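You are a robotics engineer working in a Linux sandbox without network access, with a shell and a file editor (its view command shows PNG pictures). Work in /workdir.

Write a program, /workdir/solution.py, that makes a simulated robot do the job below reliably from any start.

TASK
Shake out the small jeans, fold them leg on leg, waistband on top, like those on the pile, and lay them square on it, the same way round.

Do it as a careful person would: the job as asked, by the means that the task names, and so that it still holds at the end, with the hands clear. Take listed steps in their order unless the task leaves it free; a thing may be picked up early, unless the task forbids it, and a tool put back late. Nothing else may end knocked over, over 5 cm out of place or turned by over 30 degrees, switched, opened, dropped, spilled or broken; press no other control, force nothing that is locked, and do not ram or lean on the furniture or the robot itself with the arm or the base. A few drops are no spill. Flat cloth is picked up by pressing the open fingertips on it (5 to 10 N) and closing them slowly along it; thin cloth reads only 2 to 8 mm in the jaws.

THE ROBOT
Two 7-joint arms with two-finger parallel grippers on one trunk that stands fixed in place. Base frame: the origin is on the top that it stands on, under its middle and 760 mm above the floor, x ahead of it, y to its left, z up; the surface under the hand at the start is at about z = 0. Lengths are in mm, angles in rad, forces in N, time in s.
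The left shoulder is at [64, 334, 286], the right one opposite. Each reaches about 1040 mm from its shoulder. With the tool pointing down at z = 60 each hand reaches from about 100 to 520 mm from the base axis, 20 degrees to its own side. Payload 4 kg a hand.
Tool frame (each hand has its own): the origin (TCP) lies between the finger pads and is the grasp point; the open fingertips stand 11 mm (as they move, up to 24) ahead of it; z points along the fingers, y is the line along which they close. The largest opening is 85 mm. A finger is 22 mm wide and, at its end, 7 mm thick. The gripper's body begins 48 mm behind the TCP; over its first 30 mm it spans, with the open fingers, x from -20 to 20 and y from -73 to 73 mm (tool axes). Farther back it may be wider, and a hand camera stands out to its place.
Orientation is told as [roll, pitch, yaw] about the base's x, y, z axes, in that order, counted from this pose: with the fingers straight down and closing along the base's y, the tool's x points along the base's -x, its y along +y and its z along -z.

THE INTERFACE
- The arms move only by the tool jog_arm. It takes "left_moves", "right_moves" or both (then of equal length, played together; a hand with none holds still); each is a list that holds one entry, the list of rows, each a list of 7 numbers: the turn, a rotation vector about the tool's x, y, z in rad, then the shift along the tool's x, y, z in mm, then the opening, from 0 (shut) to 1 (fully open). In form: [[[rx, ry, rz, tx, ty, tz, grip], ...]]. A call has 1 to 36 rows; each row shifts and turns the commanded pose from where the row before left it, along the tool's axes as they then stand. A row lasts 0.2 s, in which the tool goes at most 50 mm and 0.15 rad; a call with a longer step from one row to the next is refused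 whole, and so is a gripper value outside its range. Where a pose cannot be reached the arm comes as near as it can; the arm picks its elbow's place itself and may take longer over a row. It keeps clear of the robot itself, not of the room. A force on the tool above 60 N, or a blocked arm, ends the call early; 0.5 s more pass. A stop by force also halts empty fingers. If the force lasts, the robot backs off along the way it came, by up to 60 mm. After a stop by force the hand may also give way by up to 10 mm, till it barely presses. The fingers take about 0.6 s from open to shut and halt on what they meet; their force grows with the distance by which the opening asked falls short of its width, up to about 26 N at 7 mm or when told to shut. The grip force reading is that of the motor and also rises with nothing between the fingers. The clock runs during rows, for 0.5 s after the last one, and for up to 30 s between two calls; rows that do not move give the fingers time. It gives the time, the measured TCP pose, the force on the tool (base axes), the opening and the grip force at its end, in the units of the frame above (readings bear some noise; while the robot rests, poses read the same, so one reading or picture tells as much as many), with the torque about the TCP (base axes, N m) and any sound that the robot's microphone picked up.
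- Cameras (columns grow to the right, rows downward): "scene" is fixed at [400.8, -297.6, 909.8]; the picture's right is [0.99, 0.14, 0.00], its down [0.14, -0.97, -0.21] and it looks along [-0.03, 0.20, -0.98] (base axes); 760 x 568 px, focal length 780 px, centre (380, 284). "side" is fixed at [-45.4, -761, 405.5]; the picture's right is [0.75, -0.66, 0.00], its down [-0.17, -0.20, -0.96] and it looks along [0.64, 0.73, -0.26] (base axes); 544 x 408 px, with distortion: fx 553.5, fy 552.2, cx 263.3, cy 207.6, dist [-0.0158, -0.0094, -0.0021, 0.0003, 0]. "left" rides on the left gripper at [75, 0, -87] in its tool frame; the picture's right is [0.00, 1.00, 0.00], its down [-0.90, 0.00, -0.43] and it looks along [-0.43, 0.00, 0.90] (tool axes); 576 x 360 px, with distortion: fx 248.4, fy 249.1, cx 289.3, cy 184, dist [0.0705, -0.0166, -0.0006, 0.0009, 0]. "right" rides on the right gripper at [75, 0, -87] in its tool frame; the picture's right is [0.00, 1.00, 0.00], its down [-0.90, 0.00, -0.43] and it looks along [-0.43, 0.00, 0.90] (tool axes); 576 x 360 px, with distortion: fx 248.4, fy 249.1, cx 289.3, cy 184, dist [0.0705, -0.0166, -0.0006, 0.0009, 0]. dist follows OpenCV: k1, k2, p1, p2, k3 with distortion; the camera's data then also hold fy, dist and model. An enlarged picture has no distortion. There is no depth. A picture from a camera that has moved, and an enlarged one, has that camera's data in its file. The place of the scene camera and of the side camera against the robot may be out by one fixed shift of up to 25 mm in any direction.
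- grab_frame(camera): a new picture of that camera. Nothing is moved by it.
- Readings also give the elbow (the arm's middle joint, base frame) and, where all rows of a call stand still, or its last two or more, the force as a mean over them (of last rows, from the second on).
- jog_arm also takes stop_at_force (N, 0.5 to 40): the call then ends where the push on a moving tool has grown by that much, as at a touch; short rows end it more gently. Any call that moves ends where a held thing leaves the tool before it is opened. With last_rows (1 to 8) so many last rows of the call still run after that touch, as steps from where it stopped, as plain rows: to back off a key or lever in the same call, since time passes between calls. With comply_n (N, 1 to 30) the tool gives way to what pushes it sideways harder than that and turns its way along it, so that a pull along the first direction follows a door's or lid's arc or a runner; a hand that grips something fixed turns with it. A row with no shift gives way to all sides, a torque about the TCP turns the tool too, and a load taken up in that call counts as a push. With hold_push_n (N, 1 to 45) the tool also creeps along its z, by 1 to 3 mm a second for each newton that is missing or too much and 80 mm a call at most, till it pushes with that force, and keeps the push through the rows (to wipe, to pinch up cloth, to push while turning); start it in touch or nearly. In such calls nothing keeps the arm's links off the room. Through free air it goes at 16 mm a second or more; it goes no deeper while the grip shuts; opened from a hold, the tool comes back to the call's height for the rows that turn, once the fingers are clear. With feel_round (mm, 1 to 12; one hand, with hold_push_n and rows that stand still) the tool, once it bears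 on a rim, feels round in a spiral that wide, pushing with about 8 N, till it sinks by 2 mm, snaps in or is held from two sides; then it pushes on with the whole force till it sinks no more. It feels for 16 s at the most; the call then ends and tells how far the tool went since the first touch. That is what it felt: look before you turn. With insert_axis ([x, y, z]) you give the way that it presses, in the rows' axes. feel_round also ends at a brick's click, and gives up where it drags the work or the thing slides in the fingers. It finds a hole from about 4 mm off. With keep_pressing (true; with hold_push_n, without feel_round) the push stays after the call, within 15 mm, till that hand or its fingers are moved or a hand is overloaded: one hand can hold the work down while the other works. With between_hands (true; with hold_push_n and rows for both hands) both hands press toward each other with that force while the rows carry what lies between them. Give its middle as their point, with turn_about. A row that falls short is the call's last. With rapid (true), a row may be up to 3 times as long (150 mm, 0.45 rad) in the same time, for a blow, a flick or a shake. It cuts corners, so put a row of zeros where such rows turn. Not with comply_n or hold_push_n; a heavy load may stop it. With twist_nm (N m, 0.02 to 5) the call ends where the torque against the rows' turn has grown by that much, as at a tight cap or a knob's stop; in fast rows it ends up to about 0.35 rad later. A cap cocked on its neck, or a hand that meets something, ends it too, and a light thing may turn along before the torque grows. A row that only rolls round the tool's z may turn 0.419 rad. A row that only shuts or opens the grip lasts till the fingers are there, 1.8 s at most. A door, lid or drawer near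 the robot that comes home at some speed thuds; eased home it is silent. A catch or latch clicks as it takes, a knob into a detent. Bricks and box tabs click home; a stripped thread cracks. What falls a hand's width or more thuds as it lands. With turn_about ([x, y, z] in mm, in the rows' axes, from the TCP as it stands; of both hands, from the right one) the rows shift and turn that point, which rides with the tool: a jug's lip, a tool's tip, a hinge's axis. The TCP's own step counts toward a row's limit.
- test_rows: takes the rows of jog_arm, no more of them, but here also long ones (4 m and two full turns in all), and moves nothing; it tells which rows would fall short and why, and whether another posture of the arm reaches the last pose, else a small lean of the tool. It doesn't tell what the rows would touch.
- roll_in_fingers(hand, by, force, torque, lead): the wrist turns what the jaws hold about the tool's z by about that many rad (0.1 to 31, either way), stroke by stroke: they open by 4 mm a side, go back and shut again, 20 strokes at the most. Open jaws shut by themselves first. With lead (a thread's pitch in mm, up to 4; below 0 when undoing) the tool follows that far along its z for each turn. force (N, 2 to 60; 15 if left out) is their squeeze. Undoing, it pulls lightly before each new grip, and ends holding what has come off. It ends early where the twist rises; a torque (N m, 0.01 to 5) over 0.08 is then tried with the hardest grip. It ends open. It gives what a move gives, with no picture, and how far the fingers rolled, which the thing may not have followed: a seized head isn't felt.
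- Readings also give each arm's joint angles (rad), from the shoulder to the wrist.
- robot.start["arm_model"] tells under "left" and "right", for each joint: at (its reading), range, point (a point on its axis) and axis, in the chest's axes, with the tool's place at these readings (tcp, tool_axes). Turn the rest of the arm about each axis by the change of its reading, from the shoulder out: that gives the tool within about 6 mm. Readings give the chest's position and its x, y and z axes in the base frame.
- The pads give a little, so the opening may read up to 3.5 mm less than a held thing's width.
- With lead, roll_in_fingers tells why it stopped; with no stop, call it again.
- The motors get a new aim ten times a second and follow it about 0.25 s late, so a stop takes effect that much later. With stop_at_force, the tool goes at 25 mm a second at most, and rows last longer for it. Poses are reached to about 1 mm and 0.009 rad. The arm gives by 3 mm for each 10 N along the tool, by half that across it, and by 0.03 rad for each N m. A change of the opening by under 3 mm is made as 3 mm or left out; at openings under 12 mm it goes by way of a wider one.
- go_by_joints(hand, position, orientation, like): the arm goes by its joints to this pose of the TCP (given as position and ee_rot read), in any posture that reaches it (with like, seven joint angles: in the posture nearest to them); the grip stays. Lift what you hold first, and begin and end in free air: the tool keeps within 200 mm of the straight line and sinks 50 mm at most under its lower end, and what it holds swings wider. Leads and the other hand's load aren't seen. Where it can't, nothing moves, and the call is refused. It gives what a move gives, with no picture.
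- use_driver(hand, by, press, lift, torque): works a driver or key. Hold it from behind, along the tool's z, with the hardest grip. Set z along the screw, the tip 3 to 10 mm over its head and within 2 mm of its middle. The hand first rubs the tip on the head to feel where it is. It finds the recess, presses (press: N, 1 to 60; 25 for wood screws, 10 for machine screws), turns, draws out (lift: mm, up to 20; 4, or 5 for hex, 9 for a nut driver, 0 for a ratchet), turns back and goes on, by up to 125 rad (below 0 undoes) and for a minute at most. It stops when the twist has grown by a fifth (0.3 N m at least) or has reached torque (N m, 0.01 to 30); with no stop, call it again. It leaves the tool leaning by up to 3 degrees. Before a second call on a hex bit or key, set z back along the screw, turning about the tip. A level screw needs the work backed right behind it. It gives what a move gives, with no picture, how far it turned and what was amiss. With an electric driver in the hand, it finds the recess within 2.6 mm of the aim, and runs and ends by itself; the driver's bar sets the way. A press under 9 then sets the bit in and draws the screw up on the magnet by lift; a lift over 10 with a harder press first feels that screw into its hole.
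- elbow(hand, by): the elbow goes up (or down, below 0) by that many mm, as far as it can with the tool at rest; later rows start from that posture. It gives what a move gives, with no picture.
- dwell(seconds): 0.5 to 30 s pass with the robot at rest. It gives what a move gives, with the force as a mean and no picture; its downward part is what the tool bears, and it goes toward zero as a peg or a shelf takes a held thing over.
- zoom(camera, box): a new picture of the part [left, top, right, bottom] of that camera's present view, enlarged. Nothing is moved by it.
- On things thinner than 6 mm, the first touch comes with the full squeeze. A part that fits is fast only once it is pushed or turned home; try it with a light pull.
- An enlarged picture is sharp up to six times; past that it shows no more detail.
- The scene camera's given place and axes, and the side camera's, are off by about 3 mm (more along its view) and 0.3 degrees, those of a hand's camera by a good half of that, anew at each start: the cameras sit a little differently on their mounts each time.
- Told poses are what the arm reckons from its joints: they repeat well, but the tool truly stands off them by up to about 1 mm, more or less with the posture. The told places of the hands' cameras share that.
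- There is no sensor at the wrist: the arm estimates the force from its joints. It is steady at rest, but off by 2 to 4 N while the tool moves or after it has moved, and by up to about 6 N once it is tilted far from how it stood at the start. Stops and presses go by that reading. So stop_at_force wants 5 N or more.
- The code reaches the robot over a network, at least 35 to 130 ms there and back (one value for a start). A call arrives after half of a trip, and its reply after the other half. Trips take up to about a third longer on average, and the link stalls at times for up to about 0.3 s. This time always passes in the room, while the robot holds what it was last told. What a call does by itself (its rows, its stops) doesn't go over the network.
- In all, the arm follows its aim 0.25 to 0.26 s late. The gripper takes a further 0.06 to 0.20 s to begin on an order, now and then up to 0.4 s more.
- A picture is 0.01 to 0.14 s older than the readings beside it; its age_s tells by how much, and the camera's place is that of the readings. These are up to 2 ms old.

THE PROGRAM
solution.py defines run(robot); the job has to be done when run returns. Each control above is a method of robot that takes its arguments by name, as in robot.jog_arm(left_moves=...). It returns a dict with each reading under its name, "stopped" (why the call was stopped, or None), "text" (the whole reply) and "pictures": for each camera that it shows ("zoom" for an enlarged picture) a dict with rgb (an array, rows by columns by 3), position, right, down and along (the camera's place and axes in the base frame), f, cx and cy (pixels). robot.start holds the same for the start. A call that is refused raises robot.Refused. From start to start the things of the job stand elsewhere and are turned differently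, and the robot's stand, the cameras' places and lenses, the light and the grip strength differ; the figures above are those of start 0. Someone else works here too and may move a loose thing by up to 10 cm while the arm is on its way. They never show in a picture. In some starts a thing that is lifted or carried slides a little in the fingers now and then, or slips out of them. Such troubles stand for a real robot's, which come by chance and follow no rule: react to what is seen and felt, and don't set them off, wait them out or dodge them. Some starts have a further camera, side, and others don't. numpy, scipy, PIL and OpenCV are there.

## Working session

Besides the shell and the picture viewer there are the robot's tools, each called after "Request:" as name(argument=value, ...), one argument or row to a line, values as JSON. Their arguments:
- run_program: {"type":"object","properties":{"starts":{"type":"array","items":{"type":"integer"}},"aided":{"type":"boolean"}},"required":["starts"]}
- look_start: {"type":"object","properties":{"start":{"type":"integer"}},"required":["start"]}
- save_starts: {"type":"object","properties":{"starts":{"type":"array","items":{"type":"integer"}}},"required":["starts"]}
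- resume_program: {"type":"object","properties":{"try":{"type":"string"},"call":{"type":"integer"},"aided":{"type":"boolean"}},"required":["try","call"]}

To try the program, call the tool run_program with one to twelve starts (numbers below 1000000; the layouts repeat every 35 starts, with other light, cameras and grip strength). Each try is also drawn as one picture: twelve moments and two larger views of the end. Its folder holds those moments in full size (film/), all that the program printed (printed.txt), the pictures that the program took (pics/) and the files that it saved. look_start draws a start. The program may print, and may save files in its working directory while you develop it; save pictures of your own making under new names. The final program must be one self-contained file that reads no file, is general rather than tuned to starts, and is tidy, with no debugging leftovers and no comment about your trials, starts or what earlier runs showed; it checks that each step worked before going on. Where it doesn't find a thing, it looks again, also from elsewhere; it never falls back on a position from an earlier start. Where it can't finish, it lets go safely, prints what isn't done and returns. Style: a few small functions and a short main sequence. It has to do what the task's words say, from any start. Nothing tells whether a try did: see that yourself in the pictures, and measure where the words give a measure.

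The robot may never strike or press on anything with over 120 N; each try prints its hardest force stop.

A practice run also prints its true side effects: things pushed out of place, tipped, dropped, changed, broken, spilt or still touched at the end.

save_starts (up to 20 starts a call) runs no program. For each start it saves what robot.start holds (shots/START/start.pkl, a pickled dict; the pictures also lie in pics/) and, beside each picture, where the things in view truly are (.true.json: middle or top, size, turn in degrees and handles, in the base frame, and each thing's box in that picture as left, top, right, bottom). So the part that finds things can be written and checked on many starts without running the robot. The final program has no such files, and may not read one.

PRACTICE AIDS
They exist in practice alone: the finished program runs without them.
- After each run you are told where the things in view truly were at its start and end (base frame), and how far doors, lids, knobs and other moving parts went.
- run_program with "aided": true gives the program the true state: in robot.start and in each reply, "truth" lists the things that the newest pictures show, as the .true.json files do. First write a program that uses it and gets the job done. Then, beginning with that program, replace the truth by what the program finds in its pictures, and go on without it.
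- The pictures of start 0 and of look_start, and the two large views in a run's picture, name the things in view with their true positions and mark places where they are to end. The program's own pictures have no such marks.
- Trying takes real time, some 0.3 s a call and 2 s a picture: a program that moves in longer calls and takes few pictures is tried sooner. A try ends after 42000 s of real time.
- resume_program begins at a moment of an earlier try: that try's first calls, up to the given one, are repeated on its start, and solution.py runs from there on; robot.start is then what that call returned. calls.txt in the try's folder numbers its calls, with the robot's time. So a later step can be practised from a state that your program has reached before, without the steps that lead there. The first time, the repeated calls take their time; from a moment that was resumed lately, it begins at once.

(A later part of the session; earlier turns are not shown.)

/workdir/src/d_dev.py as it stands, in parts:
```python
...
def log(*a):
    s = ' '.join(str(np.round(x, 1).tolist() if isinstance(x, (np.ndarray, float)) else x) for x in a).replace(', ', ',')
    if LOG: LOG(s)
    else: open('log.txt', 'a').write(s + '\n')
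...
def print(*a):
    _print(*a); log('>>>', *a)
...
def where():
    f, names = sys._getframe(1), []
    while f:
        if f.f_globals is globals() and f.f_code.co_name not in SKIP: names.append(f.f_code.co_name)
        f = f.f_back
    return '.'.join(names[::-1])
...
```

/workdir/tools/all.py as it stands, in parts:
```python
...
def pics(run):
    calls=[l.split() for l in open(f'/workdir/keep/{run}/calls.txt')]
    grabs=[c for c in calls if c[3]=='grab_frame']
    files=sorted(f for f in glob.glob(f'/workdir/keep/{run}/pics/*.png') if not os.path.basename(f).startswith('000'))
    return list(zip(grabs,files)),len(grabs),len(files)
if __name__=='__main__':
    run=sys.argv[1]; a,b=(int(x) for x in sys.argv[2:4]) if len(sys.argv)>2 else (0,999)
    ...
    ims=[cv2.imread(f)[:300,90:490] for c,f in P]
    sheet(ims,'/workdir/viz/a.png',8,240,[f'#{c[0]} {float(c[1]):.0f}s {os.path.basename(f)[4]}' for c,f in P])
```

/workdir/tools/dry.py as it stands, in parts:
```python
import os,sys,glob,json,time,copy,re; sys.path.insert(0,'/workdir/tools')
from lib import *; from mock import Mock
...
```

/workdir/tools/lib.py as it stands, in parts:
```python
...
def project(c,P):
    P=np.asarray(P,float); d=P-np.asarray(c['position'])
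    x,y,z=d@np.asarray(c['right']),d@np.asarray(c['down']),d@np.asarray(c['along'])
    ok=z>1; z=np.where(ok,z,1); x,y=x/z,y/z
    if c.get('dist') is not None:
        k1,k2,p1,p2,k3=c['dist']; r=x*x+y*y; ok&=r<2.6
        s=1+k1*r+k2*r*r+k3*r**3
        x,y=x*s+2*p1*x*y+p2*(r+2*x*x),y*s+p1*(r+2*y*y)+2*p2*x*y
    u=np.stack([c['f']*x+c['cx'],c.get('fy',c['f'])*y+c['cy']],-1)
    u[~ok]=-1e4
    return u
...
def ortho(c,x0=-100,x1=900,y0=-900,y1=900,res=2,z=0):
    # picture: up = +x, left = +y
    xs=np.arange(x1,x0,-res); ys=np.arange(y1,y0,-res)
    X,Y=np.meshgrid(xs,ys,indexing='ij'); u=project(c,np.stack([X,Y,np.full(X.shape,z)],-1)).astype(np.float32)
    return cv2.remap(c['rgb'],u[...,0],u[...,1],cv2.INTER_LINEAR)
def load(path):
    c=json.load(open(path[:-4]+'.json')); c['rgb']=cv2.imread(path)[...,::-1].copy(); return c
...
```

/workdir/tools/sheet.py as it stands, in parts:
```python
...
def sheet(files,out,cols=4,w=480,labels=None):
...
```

Request:
run_program(
  starts=[1089,1097,1092,1106,1088,1090,1115,1086,1093],
  aided=true,
)

```text
start 1089: the program ran to its end; ended at 344 s after 169 calls; force stops 0; side effects: none; picture: runs/020_start1089/film.png
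truly, at the start (base frame, mm): small blue jeans middle [485.0, -39.0, 27.0], its own corners (two of the hem, then the upper outer ends) [[498.0, -194.0, 19.0], [550.0, -92.0, 24.0], [556.0, 36.0, 10.0], [488.0, -60.0, 6.0]], the middle of its top edge [480.0, 3.0, 2.0], 26% lying open; folded small jeans middle [275.0, 364.0, 40.0], turned 91.0 degrees; folded small jeans middle [281.0, 368.0, 13.0], turned 89.0 degrees
truly, at the end (base frame, mm): small blue jeans middle [266.0, 370.0, 71.0], its own corners (two of the hem, then the upper outer ends) [[294.0, 382.0, 84.0], [286.0, 414.0, 89.0], [173.0, 426.0, 89.0], [197.0, 414.0, 106.0]], the middle of its top edge [167.0, 299.0, 94.0], 22% lying open; folded small jeans middle [275.0, 364.0, 40.0], turned 91.0 degrees; folded small jeans middle [281.0, 368.0, 13.0], turned 89.0 degrees
tidy ok
Done: the jeans lie folded on the pile.

start 1097: the program ran to its end; ended at 347 s after 176 calls; force stops 0; side effects: none; picture: runs/020_start1097/film.png
truly, at the start (base frame, mm): small blue jeans middle [598.0, -413.0, 27.0], its own corners (two of the hem, then the upper outer ends) [[581.0, -567.0, 19.0], [652.0, -478.0, 24.0], [683.0, -354.0, 10.0], [597.0, -434.0, 6.0]], the middle of its top edge [602.0, -371.0, 2.0], 26% lying open; folded small jeans middle [425.0, 64.0, 40.0], turned 91.0 degrees; folded small jeans middle [432.0, 68.0, 13.0], turned 89.0 degrees
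truly, at the end (base frame, mm): small blue jeans middle [424.0, 61.0, 71.0], its own corners (two of the hem, then the upper outer ends) [[473.0, 81.0, 78.0], [520.0, 105.0, 76.0], [317.0, 119.0, 87.0], [346.0, 118.0, 107.0]], the middle of its top edge [308.0, 0.0, 103.0], 19% lying open; folded small jeans middle [425.0, 64.0, 40.0], turned 91.0 degrees; folded small jeans middle [432.0, 68.0, 13.0], turned 89.0 degrees
tidy ok
Done: the jeans lie folded on the pile.

start 1092: the program ran to its end; ended at 384 s after 189 calls; force stops 0; side effects: none; picture: runs/020_start1092/film.png
truly, at the start (base frame, mm): small blue jeans middle [612.0, -302.0, 27.0], its own corners (two of the hem, then the upper outer ends) [[623.0, -457.0, 19.0], [676.0, -356.0, 24.0], [684.0, -228.0, 10.0], [615.0, -323.0, 6.0]], the middle of its top edge [608.0, -260.0, 2.0], 26% lying open; folded small jeans middle [425.0, 164.0, 40.0], turned 91.0 degrees; folded small jeans middle [432.0, 168.0, 13.0], turned 89.0 degrees
truly, at the end (base frame, mm): small blue jeans middle [422.0, 170.0, 70.0], its own corners (two of the hem, then the upper outer ends) [[489.0, 194.0, 79.0], [519.0, 196.0, 75.0], [325.0, 228.0, 83.0], [347.0, 209.0, 100.0]], the middle of its top edge [310.0, 101.0, 80.0], 21% lying open; folded small jeans middle [425.0, 164.0, 40.0], turned 91.0 degrees; folded small jeans middle [432.0, 168.0, 13.0], turned 89.0 degrees
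Pinching again: the jeans slipped from a hand
tidy ok
Done: the jeans lie folded on the pile.

start 1106: the program ran to its end; ended at 230 s after 101 calls; force stops 0; side effects: none; picture: runs/020_start1106/film.png
truly, at the start (base frame, mm): small blue jeans middle [454.0, -111.0, 27.0], its own corners (two of the hem, then the upper outer ends) [[493.0, -262.0, 19.0], [527.0, -154.0, 24.0], [512.0, -26.0, 10.0], [460.0, -132.0, 6.0]], the middle of its top edge [442.0, -71.0, 2.0], 26% lying open; folded small jeans middle [275.0, 314.0, 40.0], turned 91.0 degrees; folded small jeans middle [282.0, 318.0, 13.0], turned 89.0 degrees
truly, at the end (base frame, mm): small blue jeans middle [408.0, -190.0, 7.0], its own corners (two of the hem, then the upper outer ends) [[281.0, -545.0, 12.0], [458.0, -491.0, 16.0], [426.0, 95.0, 4.0], [286.0, 153.0, 24.0]], the middle of its top edge [409.0, 158.0, 5.0], 86% lying open; folded small jeans middle [275.0, 314.0, 40.0], turned 91.0 degrees
Shaking again: the jeans do not lie flat
This attempt failed: the waistband does not lie open
time up

start 1088: the program ran to its end; ended at 326 s after 136 calls; force stops 0; side effects: none; picture: runs/020_start1088/film.png
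truly, at the start (base frame, mm): small blue jeans middle [449.0, -60.0, 27.0], its own corners (two of the hem, then the upper outer ends) [[464.0, -216.0, 19.0], [515.0, -113.0, 24.0], [519.0, 15.0, 10.0], [452.0, -82.0, 6.0]], the middle of its top edge [443.0, -19.0, 2.0], 26% lying open; folded small jeans middle [275.0, 414.0, 40.0], turned 91.0 degrees; folded small jeans middle [281.0, 418.0, 13.0], turned 89.0 degrees
truly, at the end (base frame, mm): small blue jeans middle [410.0, -110.0, 6.0], its own corners (two of the hem, then the upper outer ends) [[265.0, -461.0, 24.0], [498.0, -406.0, 21.0], [509.0, 244.0, 13.0], [262.0, 221.0, 22.0]], the middle of its top edge [384.0, 239.0, 2.0], 90% lying open; folded small jeans middle [275.0, 414.0, 40.0], turned 91.0 degrees
Shaking again: the jeans do not lie flat
This attempt failed: the jeans do not lie flat
time up

start 1090: the program ran to its end; ended at 361 s after 176 calls; force stops 0; side effects: none; picture: runs/020_start1090/film.png
truly, at the start (base frame, mm): small blue jeans middle [558.0, -97.0, 27.0], its own corners (two of the hem, then the upper outer ends) [[548.0, -252.0, 19.0], [614.0, -160.0, 24.0], [640.0, -35.0, 10.0], [558.0, -119.0, 6.0]], the middle of its top edge [560.0, -55.0, 2.0], 26% lying open; folded small jeans middle [375.0, 364.0, 40.0], turned 91.0 degrees; folded small jeans middle [381.0, 368.0, 13.0], turned 89.0 degrees
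truly, at the end (base frame, mm): small blue jeans middle [364.0, 365.0, 71.0], its own corners (two of the hem, then the upper outer ends) [[414.0, 403.0, 81.0], [400.0, 408.0, 67.0], [243.0, 425.0, 76.0], [269.0, 418.0, 108.0]], the middle of its top edge [238.0, 301.0, 94.0], 20% lying open; folded small jeans middle [375.0, 364.0, 40.0], turned 91.0 degrees; folded small jeans middle [381.0, 368.0, 13.0], turned 89.0 degrees
Pinching again: the jeans slipped from a hand
tidy ok
Done: the jeans lie folded on the pile.

start 1115: the program ran to its end; ended at 459 s after 202 calls; force stops 0; side effects: none; picture: runs/020_start1115/film.png
truly, at the start (base frame, mm): small blue jeans middle [659.0, -317.0, 27.0], its own corners (two of the hem, then the upper outer ends) [[629.0, -470.0, 19.0], [706.0, -387.0, 24.0], [748.0, -265.0, 10.0], [656.0, -339.0, 6.0]], the middle of its top edge [665.0, -276.0, 2.0], 26% lying open; folded small jeans middle [475.0, 114.0, 40.0], turned 91.0 degrees; folded small jeans middle [482.0, 118.0, 13.0], turned 89.0 degrees
truly, at the end (base frame, mm): small blue jeans middle [401.0, -387.0, 6.0], its own corners (two of the hem, then the upper outer ends) [[503.0, -724.0, 27.0], [306.0, -735.0, 20.0], [258.0, -43.0, 12.0], [519.0, -32.0, 15.0]], the middle of its top edge [391.0, -22.0, 5.0], 90% lying open
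Trailing again: the waistband does not lie open
Trailing again: the waistband does not lie open
Trailing again: the waistband does not lie open
time up

start 1086: the program ran to its end; ended at 476 s after 196 calls; force stops 0; side effects: none; picture: runs/020_start1086/film.png
truly, at the start (base frame, mm): small blue jeans middle [641.0, -54.0, 27.0], its own corners (two of the hem, then the upper outer ends) [[632.0, -209.0, 19.0], [698.0, -117.0, 24.0], [723.0, 9.0, 10.0], [641.0, -76.0, 6.0]], the middle of its top edge [643.0, -12.0, 2.0], 26% lying open; folded small jeans middle [475.0, 414.0, 40.0], turned 91.0 degrees; folded small jeans middle [481.0, 418.0, 13.0], turned 89.0 degrees
truly, at the end (base frame, mm): small blue jeans middle [409.0, -177.0, 2.0], its own corners (two of the hem, then the upper outer ends) [[492.0, -431.0, 15.0], [255.0, -490.0, -87.0], [254.0, 136.0, 7.0], [499.0, 182.0, 16.0]], the middle of its top edge [382.0, 159.0, 8.0], 87% lying open
Trailing again: the waistband does not lie open
Trailing again: the waistband does not lie open
Trailing again: the waistband does not lie open
Shaking again: the jeans do not lie flat
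time up

start 1093: the program ran to its end; ended at 360 s after 145 calls; force stops 0; side effects: none; picture: runs/020_start1093/film.png
truly, at the start (base frame, mm): small blue jeans middle [522.0, 4.0, 27.0], its own corners (two of the hem, then the upper outer ends) [[545.0, -151.0, 20.0], [591.0, -46.0, 24.0], [590.0, 82.0, 10.0], [527.0, -18.0, 6.0]], the middle of its top edge [515.0, 45.0, 2.0], 26% lying open; folded small jeans middle [325.0, 464.0, 40.0], turned 91.0 degrees; folded small jeans middle [332.0, 468.0, 13.0], turned 89.0 degrees
truly, at the end (base frame, mm): small blue jeans middle [405.0, -56.0, 10.0], its own corners (two of the hem, then the upper outer ends) [[566.0, -162.0, 10.0], [234.0, -200.0, 42.0], [284.0, 263.0, 3.0], [535.0, 254.0, 16.0]], the middle of its top edge [412.0, 265.0, 6.0], 63% lying open
Trailing again: the waistband does not lie open
Trailing again: the waistband does not lie open
Trailing again: the waistband does not lie open
time up
```

```bash
cd /workdir && cp -r runs/020_* keep/ && for s in 1089 1097 1092 1090; do echo == $s; grep -A400 "pic right hems" keep/020_start$s/log.txt | grep -E "pic right|  T |overhang \[|>>>|rumpled" | cut -c1-330 | sed "s/'//g" ; done | head -120
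```

```text
== 1089
#128 pic right hems
    T {centre: [323,373,96],corners: [[137,310,62],[499,315,201],[517,413,225],[153,447,63]],top_z: 239,own_corners: [[306,385,109],[290,413,103],[517,413,225],[502,400,191]],lies_open: 0.27,neck: [508,322,192]}
#130 pic right placed
    T {centre: [271,370,73],corners: [[136,310,61],[393,268,66],[416,441,73],[153,447,63]],top_z: 131,own_corners: [[288,383,79],[283,414,84],[300,404,124],[294,397,100]],lies_open: 0.21,neck: [295,311,87]}
#134 pic right after [60,np.float64(62.850954003259744),10]
    T {centre: [267,371,72],corners: [[136,310,59],[396,268,67],[416,441,71],[152,447,61]],top_z: 135,own_corners: [[292,384,85],[284,415,90],[175,425,99],[210,410,127]],lies_open: 0.22,neck: [183,307,117]}
#140 pic right after [25]
    T {centre: [265,370,71],corners: [[135,310,58],[394,269,71],[411,442,75],[152,447,60]],top_z: 131,own_corners: [[290,383,84],[284,414,90],[171,425,94],[194,412,119]],lies_open: 0.22,neck: [163,304,99]}
#146 pic right after [-20]
    T {centre: [265,370,71],corners: [[135,310,58],[395,269,70],[410,442,75],[152,447,60]],top_z: 127,own_corners: [[291,382,83],[284,413,90],[171,425,93],[194,409,117]],lies_open: 0.22,neck: [161,302,95]}
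#151 pic right after [-88]
    T {centre: [265,370,71],corners: [[135,310,58],[395,269,70],[410,442,75],[151,447,60]],top_z: 119,own_corners: [[292,382,83],[284,414,90],[171,426,90],[192,412,108]],lies_open: 0.22,neck: [160,302,94]}
   overhang [-0.0,-1.0] -4.0
   overhang [1.0,0.0] 8.0
   overhang [0.0,1.0] 0.0
   overhang [-1.0,-0.0] 10.0
   = rumpled np.float32(0.17)
>>> tidy ok
#165 pic right after [-70,16]
    T {centre: [266,370,71],corners: [[136,310,59],[396,269,70],[412,442,74],[151,447,60]],top_z: 113,own_corners: [[294,382,84],[286,414,89],[173,426,89],[197,414,106]],lies_open: 0.22,neck: [167,299,94]}
   overhang [1.0,0.0] 8.0
   overhang [-1.0,-0.0] 10.0
>>> Done: the jeans lie folded on the pile.
== 1097
#135 pic right hems
    T {centre: [483,63,97],corners: [[304,129,74],[303,4,75],[668,23,197],[664,108,221]],top_z: 240,own_corners: [[482,93,102],[517,101,87],[664,108,221],[665,98,194]],lies_open: 0.25,neck: [668,23,197]}
#137 pic right placed
    T {centre: [429,61,75],corners: [[304,129,74],[303,4,75],[542,-21,73],[555,138,79]],top_z: 131,own_corners: [[468,83,81],[516,101,80],[445,101,117],[450,91,97]],lies_open: 0.19,neck: [452,11,94]}
#141 pic right after [60,np.float64(78.0),10]
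    T {centre: [424,61,73],corners: [[304,129,73],[303,3,61],[543,-21,71],[549,145,77]],top_z: 131,own_corners: [[470,82,83],[518,102,79],[317,118,91],[345,111,120]],lies_open: 0.19,neck: [325,8,127]}
#147 pic right after [25]
    T {centre: [423,61,72],corners: [[303,129,72],[303,3,60],[544,-21,71],[549,145,77]],top_z: 126,own_corners: [[471,82,77],[519,105,76],[318,118,90],[340,115,116]],lies_open: 0.19,neck: [312,4,114]}
#153 pic right after [-20]
    T {centre: [423,61,71],corners: [[303,129,72],[303,-1,97],[544,-21,71],[549,145,76]],top_z: 125,own_corners: [[472,81,78],[519,105,76],[317,118,89],[341,115,116]],lies_open: 0.19,neck: [306,-1,106]}
#158 pic right after [-88]
    T {centre: [423,61,71],corners: [[302,129,71],[301,-2,92],[544,-21,71],[549,145,76]],top_z: 113,own_corners: [[472,81,78],[520,105,76],[317,119,87],[340,118,107]],lies_open: 0.19,neck: [304,-2,102]}
   overhang [-0.0,-1.0] -2.0
   overhang [1.0,0.0] 4.0
   overhang [0.0,1.0] 2.0
   overhang [-1.0,-0.0] 2.0
   = rumpled np.float32(0.15)
>>> tidy ok
#172 pic right after [-70,16]
    T {centre: [424,61,71],corners: [[302,129,71],[303,-2,94],[545,-21,70],[550,145,76]],top_z: 110,own_corners: [[473,81,78],[520,105,76],[317,119,87],[346,118,107]],lies_open: 0.19,neck: [308,0,103]}
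   overhang [1.0,0.0] 4.0
   overhang [-1.0,-0.0] 2.0
>>> Done: the jeans lie folded on the pile.
== 1092
#148 pic right hems
    T {centre: [481,171,93],corners: [[308,253,73],[294,127,74],[690,119,197],[666,206,230]],top_z: 242,own_corners: [[500,203,98],[517,195,84],[666,206,230],[667,180,208]],lies_open: 0.28,neck: [665,142,212]}
#150 pic right placed
    T {centre: [431,170,74],corners: [[293,127,73],[538,64,65],[554,261,68],[308,254,72]],top_z: 133,own_corners: [[485,195,81],[517,196,80],[449,200,128],[446,169,118]],lies_open: 0.2,neck: [449,133,105]}
#154 pic right after [60,np.float64(78.0),10]
    T {centre: [426,170,72],corners: [[293,127,72],[540,64,64],[556,261,65],[308,253,72]],top_z: 136,own_corners: [[487,195,82],[519,197,77],[331,225,92],[364,212,109]],lies_open: 0.21,neck: [332,110,122]}
#160 pic right after [25]
    T {centre: [426,170,71],corners: [[293,127,72],[539,64,65],[555,261,65],[308,254,71]],top_z: 125,own_corners: [[487,194,80],[520,195,76],[330,226,89],[359,213,107]],lies_open: 0.21,neck: [322,107,109]}
#166 pic right after [-20]
    T {centre: [421,170,70],corners: [[305,104,80],[534,67,60],[549,262,71],[306,254,69]],top_z: 119,own_corners: [[487,194,79],[519,196,76],[325,228,85],[342,208,110]],lies_open: 0.21,neck: [305,104,80]}
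#171 pic right after [-88]
    T {centre: [421,170,70],corners: [[305,103,78],[535,67,60],[549,262,71],[306,254,69]],top_z: 109,own_corners: [[487,194,79],[519,196,76],[325,229,83],[342,210,102]],lies_open: 0.21,neck: [305,103,78]}
   overhang [-0.0,-1.0] -0.0
   overhang [1.0,0.0] 2.0
   overhang [0.0,1.0] 2.0
   overhang [-1.0,-0.0] 4.0
   = rumpled np.float32(0.16)
>>> tidy ok
#185 pic right after [-70,16]
    T {centre: [422,170,70],corners: [[310,101,80],[534,65,68],[551,262,70],[306,254,69]],top_z: 108,own_corners: [[489,194,79],[519,196,75],[325,228,83],[347,209,100]],lies_open: 0.21,neck: [310,101,80]}
   overhang [1.0,0.0] 4.0
   overhang [-1.0,-0.0] 4.0
>>> Done: the jeans lie folded on the pile.
== 1090
#131 pic right hems
    T {centre: [433,366,97],corners: [[253,420,66],[261,289,70],[615,317,188],[586,434,198]],top_z: 245,own_corners: [[422,401,100],[401,407,69],[619,398,223],[602,404,172]],lies_open: 0.26,neck: [618,323,194]}
#133 pic right placed
    T {centre: [366,364,75],corners: [[245,415,74],[259,288,68],[489,282,62],[487,449,80]],top_z: 136,own_corners: [[402,401,84],[398,408,66],[369,396,119],[366,400,94]],lies_open: 0.19,neck: [371,306,91]}
#137 pic right after [60,np.float64(78.0),10]
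    T {centre: [360,365,72],corners: [[237,425,78],[228,303,90],[490,281,71],[489,449,76]],top_z: 122,own_corners: [[406,402,84],[399,408,66],[237,425,78],[258,414,114]],lies_open: 0.2,neck: [231,302,99]}
#143 pic right after [25]
    T {centre: [361,365,72],corners: [[238,425,77],[229,303,88],[490,281,71],[490,450,74]],top_z: 122,own_corners: [[408,402,82],[399,408,66],[238,425,77],[261,415,114]],lies_open: 0.2,neck: [232,303,98]}
#149 pic right after [-20]
    T {centre: [361,365,71],corners: [[239,425,76],[230,301,93],[491,281,71],[491,450,74]],top_z: 119,own_corners: [[409,402,81],[399,408,66],[239,425,76],[260,415,113]],lies_open: 0.2,neck: [230,301,93]}
#154 pic right after [-88]
    T {centre: [361,365,71],corners: [[239,426,72],[230,301,91],[491,281,71],[491,450,74]],top_z: 112,own_corners: [[409,403,81],[399,408,66],[239,426,72],[258,418,106]],lies_open: 0.2,neck: [230,301,91]}
    T {centre: [361,365,71],corners: [[239,426,72],[230,301,90],[491,281,71],[491,450,74]],top_z: 112,own_corners: [[409,403,81],[399,408,66],[239,426,72],[258,418,107]],lies_open: 0.2,neck: [230,301,90]}
   overhang [-0.0,-1.0] -2.0
   overhang [1.0,0.0] 4.0
   overhang [0.0,1.0] 2.0
   overhang [-1.0,-0.0] 20.0
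#168 pic right after [-70,np.float64(20.0)]
    T {centre: [364,365,71],corners: [[243,425,76],[235,302,84],[494,281,69],[495,450,71]],top_z: 113,own_corners: [[414,403,81],[400,408,67],[243,425,76],[269,418,108]],lies_open: 0.2,neck: [238,301,94]}
   overhang [-0.0,-1.0] -4.0
   overhang [1.0,0.0] 4.0
   overhang [0.0,1.0] 2.0
   overhang [-1.0,-0.0] 14.0
   = rumpled np.float32(0.06)
>>> tidy ok
>>> Done: the jeans lie folded on the pile.
```

```bash
cd /workdir && cat > /tmp/m4.py <<'E'
import sys,re,glob,os; sys.path.insert(0,'/workdir/tools')
from lib import *; from sheet import sheet
PL={0:(325,164),1:(475,414),2:(425,464),3:(275,414),4:(275,364),5:(375,364),7:(425,164),8:(325,464),12:(425,64),13:(325,414),20:(325,364),21:(275,314),23:(225,164),25:(475,214),30:(475,114),32:(425,364),34:(375,414)}
for a,bs in {1:(11,14),2:(18,),3:(10,15,16,19,24,27,28,31,33),4:(22,),8:(9,17,26),20:(29,)}.items():
    for b in bs: PL[b]=PL[a]
def plist(run):
    tags=[(int(m[1]),m[2],m[3]) for m in (re.match(r'#(\d+) pic (\w+) (.*)',l) for l in open(f'/workdir/keep/{run}/log.txt')) if m]
    files=sorted(f for f in glob.glob(f'/workdir/keep/{run}/pics/*.png') if not os.path.basename(f).startswith('000'))
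    assert len(tags)==len(files),(len(tags),len(files))
    return [t+(f,) for t,f in zip(tags,files)]
def top(fa,fb,py,z=6,res=2.5):
    a=load(fa); oa=ortho(a,110,680,py-960,py-40,res,z)
    if not fb: return oa[...,::-1].copy()
    b=load(fb); ob=ortho(b,110,680,py-960,py-40,res,z)
    ys=np.arange(py-40,py-960,-res); mid=(a['position'][1]+b['position'][1])/2
    return np.where((ys>mid)[None,:,None],oa,ob)[...,::-1].copy()
if __name__=='__main__':
    ims=[];labs=[]
    for run in sys.argv[2:]:
        s=int(run.split('start')[1]); py=PL[s%35][1]; P=plist(run); last=-9
        for i,(n,cam,tag,f) in enumerate(P):
            if re.search(sys.argv[1],tag) and cam=='left':
                pair=i+1<len(P) and P[i+1][1]=='right' and P[i+1][0]==n+1
                if n-last>2: ims.append(top(f,P[i+1][3] if pair else None,py)); labs.append(f"{s} #{n} {tag.replace('.scan','').replace('.look_along','').split('.')[-1]}")
                last=n
    sheet(ims,'/workdir/viz/a.png',5,368,labs)
E
python3 /tmp/m4.py 'open_waist.scan|shake_out|fold_legs' 020_start1106 020_start1088 020_start1097 020_start1092; grep -hE "flat|strip |>>>" keep/020_start{1106,1088,1097,1092,1089,1090}/log.txt | grep -v '^#' | cut -c1-150; grep -h folded -A8 shots/4/pics/000_left.true.json | head -0; python3 -c "
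import json
print([t for t in json.load(open('shots/4/pics/000_scene.true.json'))['things'] if 'folded' in t['name']])"
```

```text
   flat 706.0 180.0 [213.0,286.4,340.2,278.2,257.0,225.8,219.4] 90.0
>>> Shaking again: the jeans do not lie flat
>>> This attempt failed: the waistband does not lie open
>>> time up
   flat 682.0 258.9 [299.8,346.8,359.6,257.8,245.4,217.0,206.8] 88.0
>>> Shaking again: the jeans do not lie flat
   flat 682.9 255.0 [274.2,333.2,356.4,273.0,246.2,226.0,209.2] 96.0
   flat 684.8 261.3 [276.8,335.6,356.6,272.0,243.8,224.2,204.2] 94.0
>>> This attempt failed: the jeans do not lie flat
>>> time up
   flat 701.8 266.4 [274.8,313.0,337.4,283.2,262.8,246.2,233.0] 92.0
   flat 701.9 266.4 [275.0,313.0,337.2,283.4,262.2,247.8,233.0] 92.0
   strip 178.0 715.7
   = find_strip (([322.20,-72.94]),([294.69,-788.09]))
>>> tidy ok
>>> Done: the jeans lie folded on the pile.
   flat 717.0 260.0 [267.4,311.4,329.0,274.4,255.2,243.0,229.2] 90.0
   flat 717.0 260.0 [267.4,311.8,329.2,274.6,255.0,243.0,229.2] 90.0
>>> Pinching again: the jeans slipped from a hand
   flat 712.0 264.0 [270.2,308.6,327.0,273.6,255.4,243.0,226.8] 90.0
   strip 186.2 720.8
   = find_strip (([331.70,34.76]),([333.06,-685.98]))
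>>> tidy ok
>>> Done: the jeans lie folded on the pile.
   flat 697.0 256.0 [271.0,332.8,358.0,271.0,252.4,234.6,182.8] 90.0
   flat 698.0 252.0 [270.0,332.4,358.2,270.6,253.8,236.4,183.2] 90.0
   strip 186.9 701.6
   = find_strip (([309.51,201.71]),([287.96,-499.51]))
>>> tidy ok
>>> Done: the jeans lie folded on the pile.
   flat 696.8 252.4 [270.8,329.6,364.4,279.8,257.2,246.4,207.8] 94.0
   flat 696.8 252.4 [270.0,329.8,365.0,281.0,258.0,246.8,208.8] 94.0
>>> Pinching again: the jeans slipped from a hand
   flat 700.2 250.2 [271.8,323.0,361.0,277.8,257.4,243.0,201.6] 92.0
   strip 186.0 706.0
   = find_strip (([312.85,197.28]),([282.83,-508.10]))
>>> tidy ok
>>> Done: the jeans lie folded on the pile.
[{'name': 'folded small jeans', 'centre': [275.0, 364.0, 40.0], 'size': [199.0, 264.0, 27.0], 'yaw': 91.0, 'tilt': 0, 'foot_top_z': [27.0, 54.0], 'box': [402, 13, 591, 206]}, {'name': 'folded small jeans', 'centre': [281.0, 368.0, 13.0], 'size': [199.0, 264.0, 27.0], 'yaw': 89.0, 'tilt': 0, 'foot_top_z': [-1.0, 28.0], 'box': [409, 107, 663, 226]}]
```

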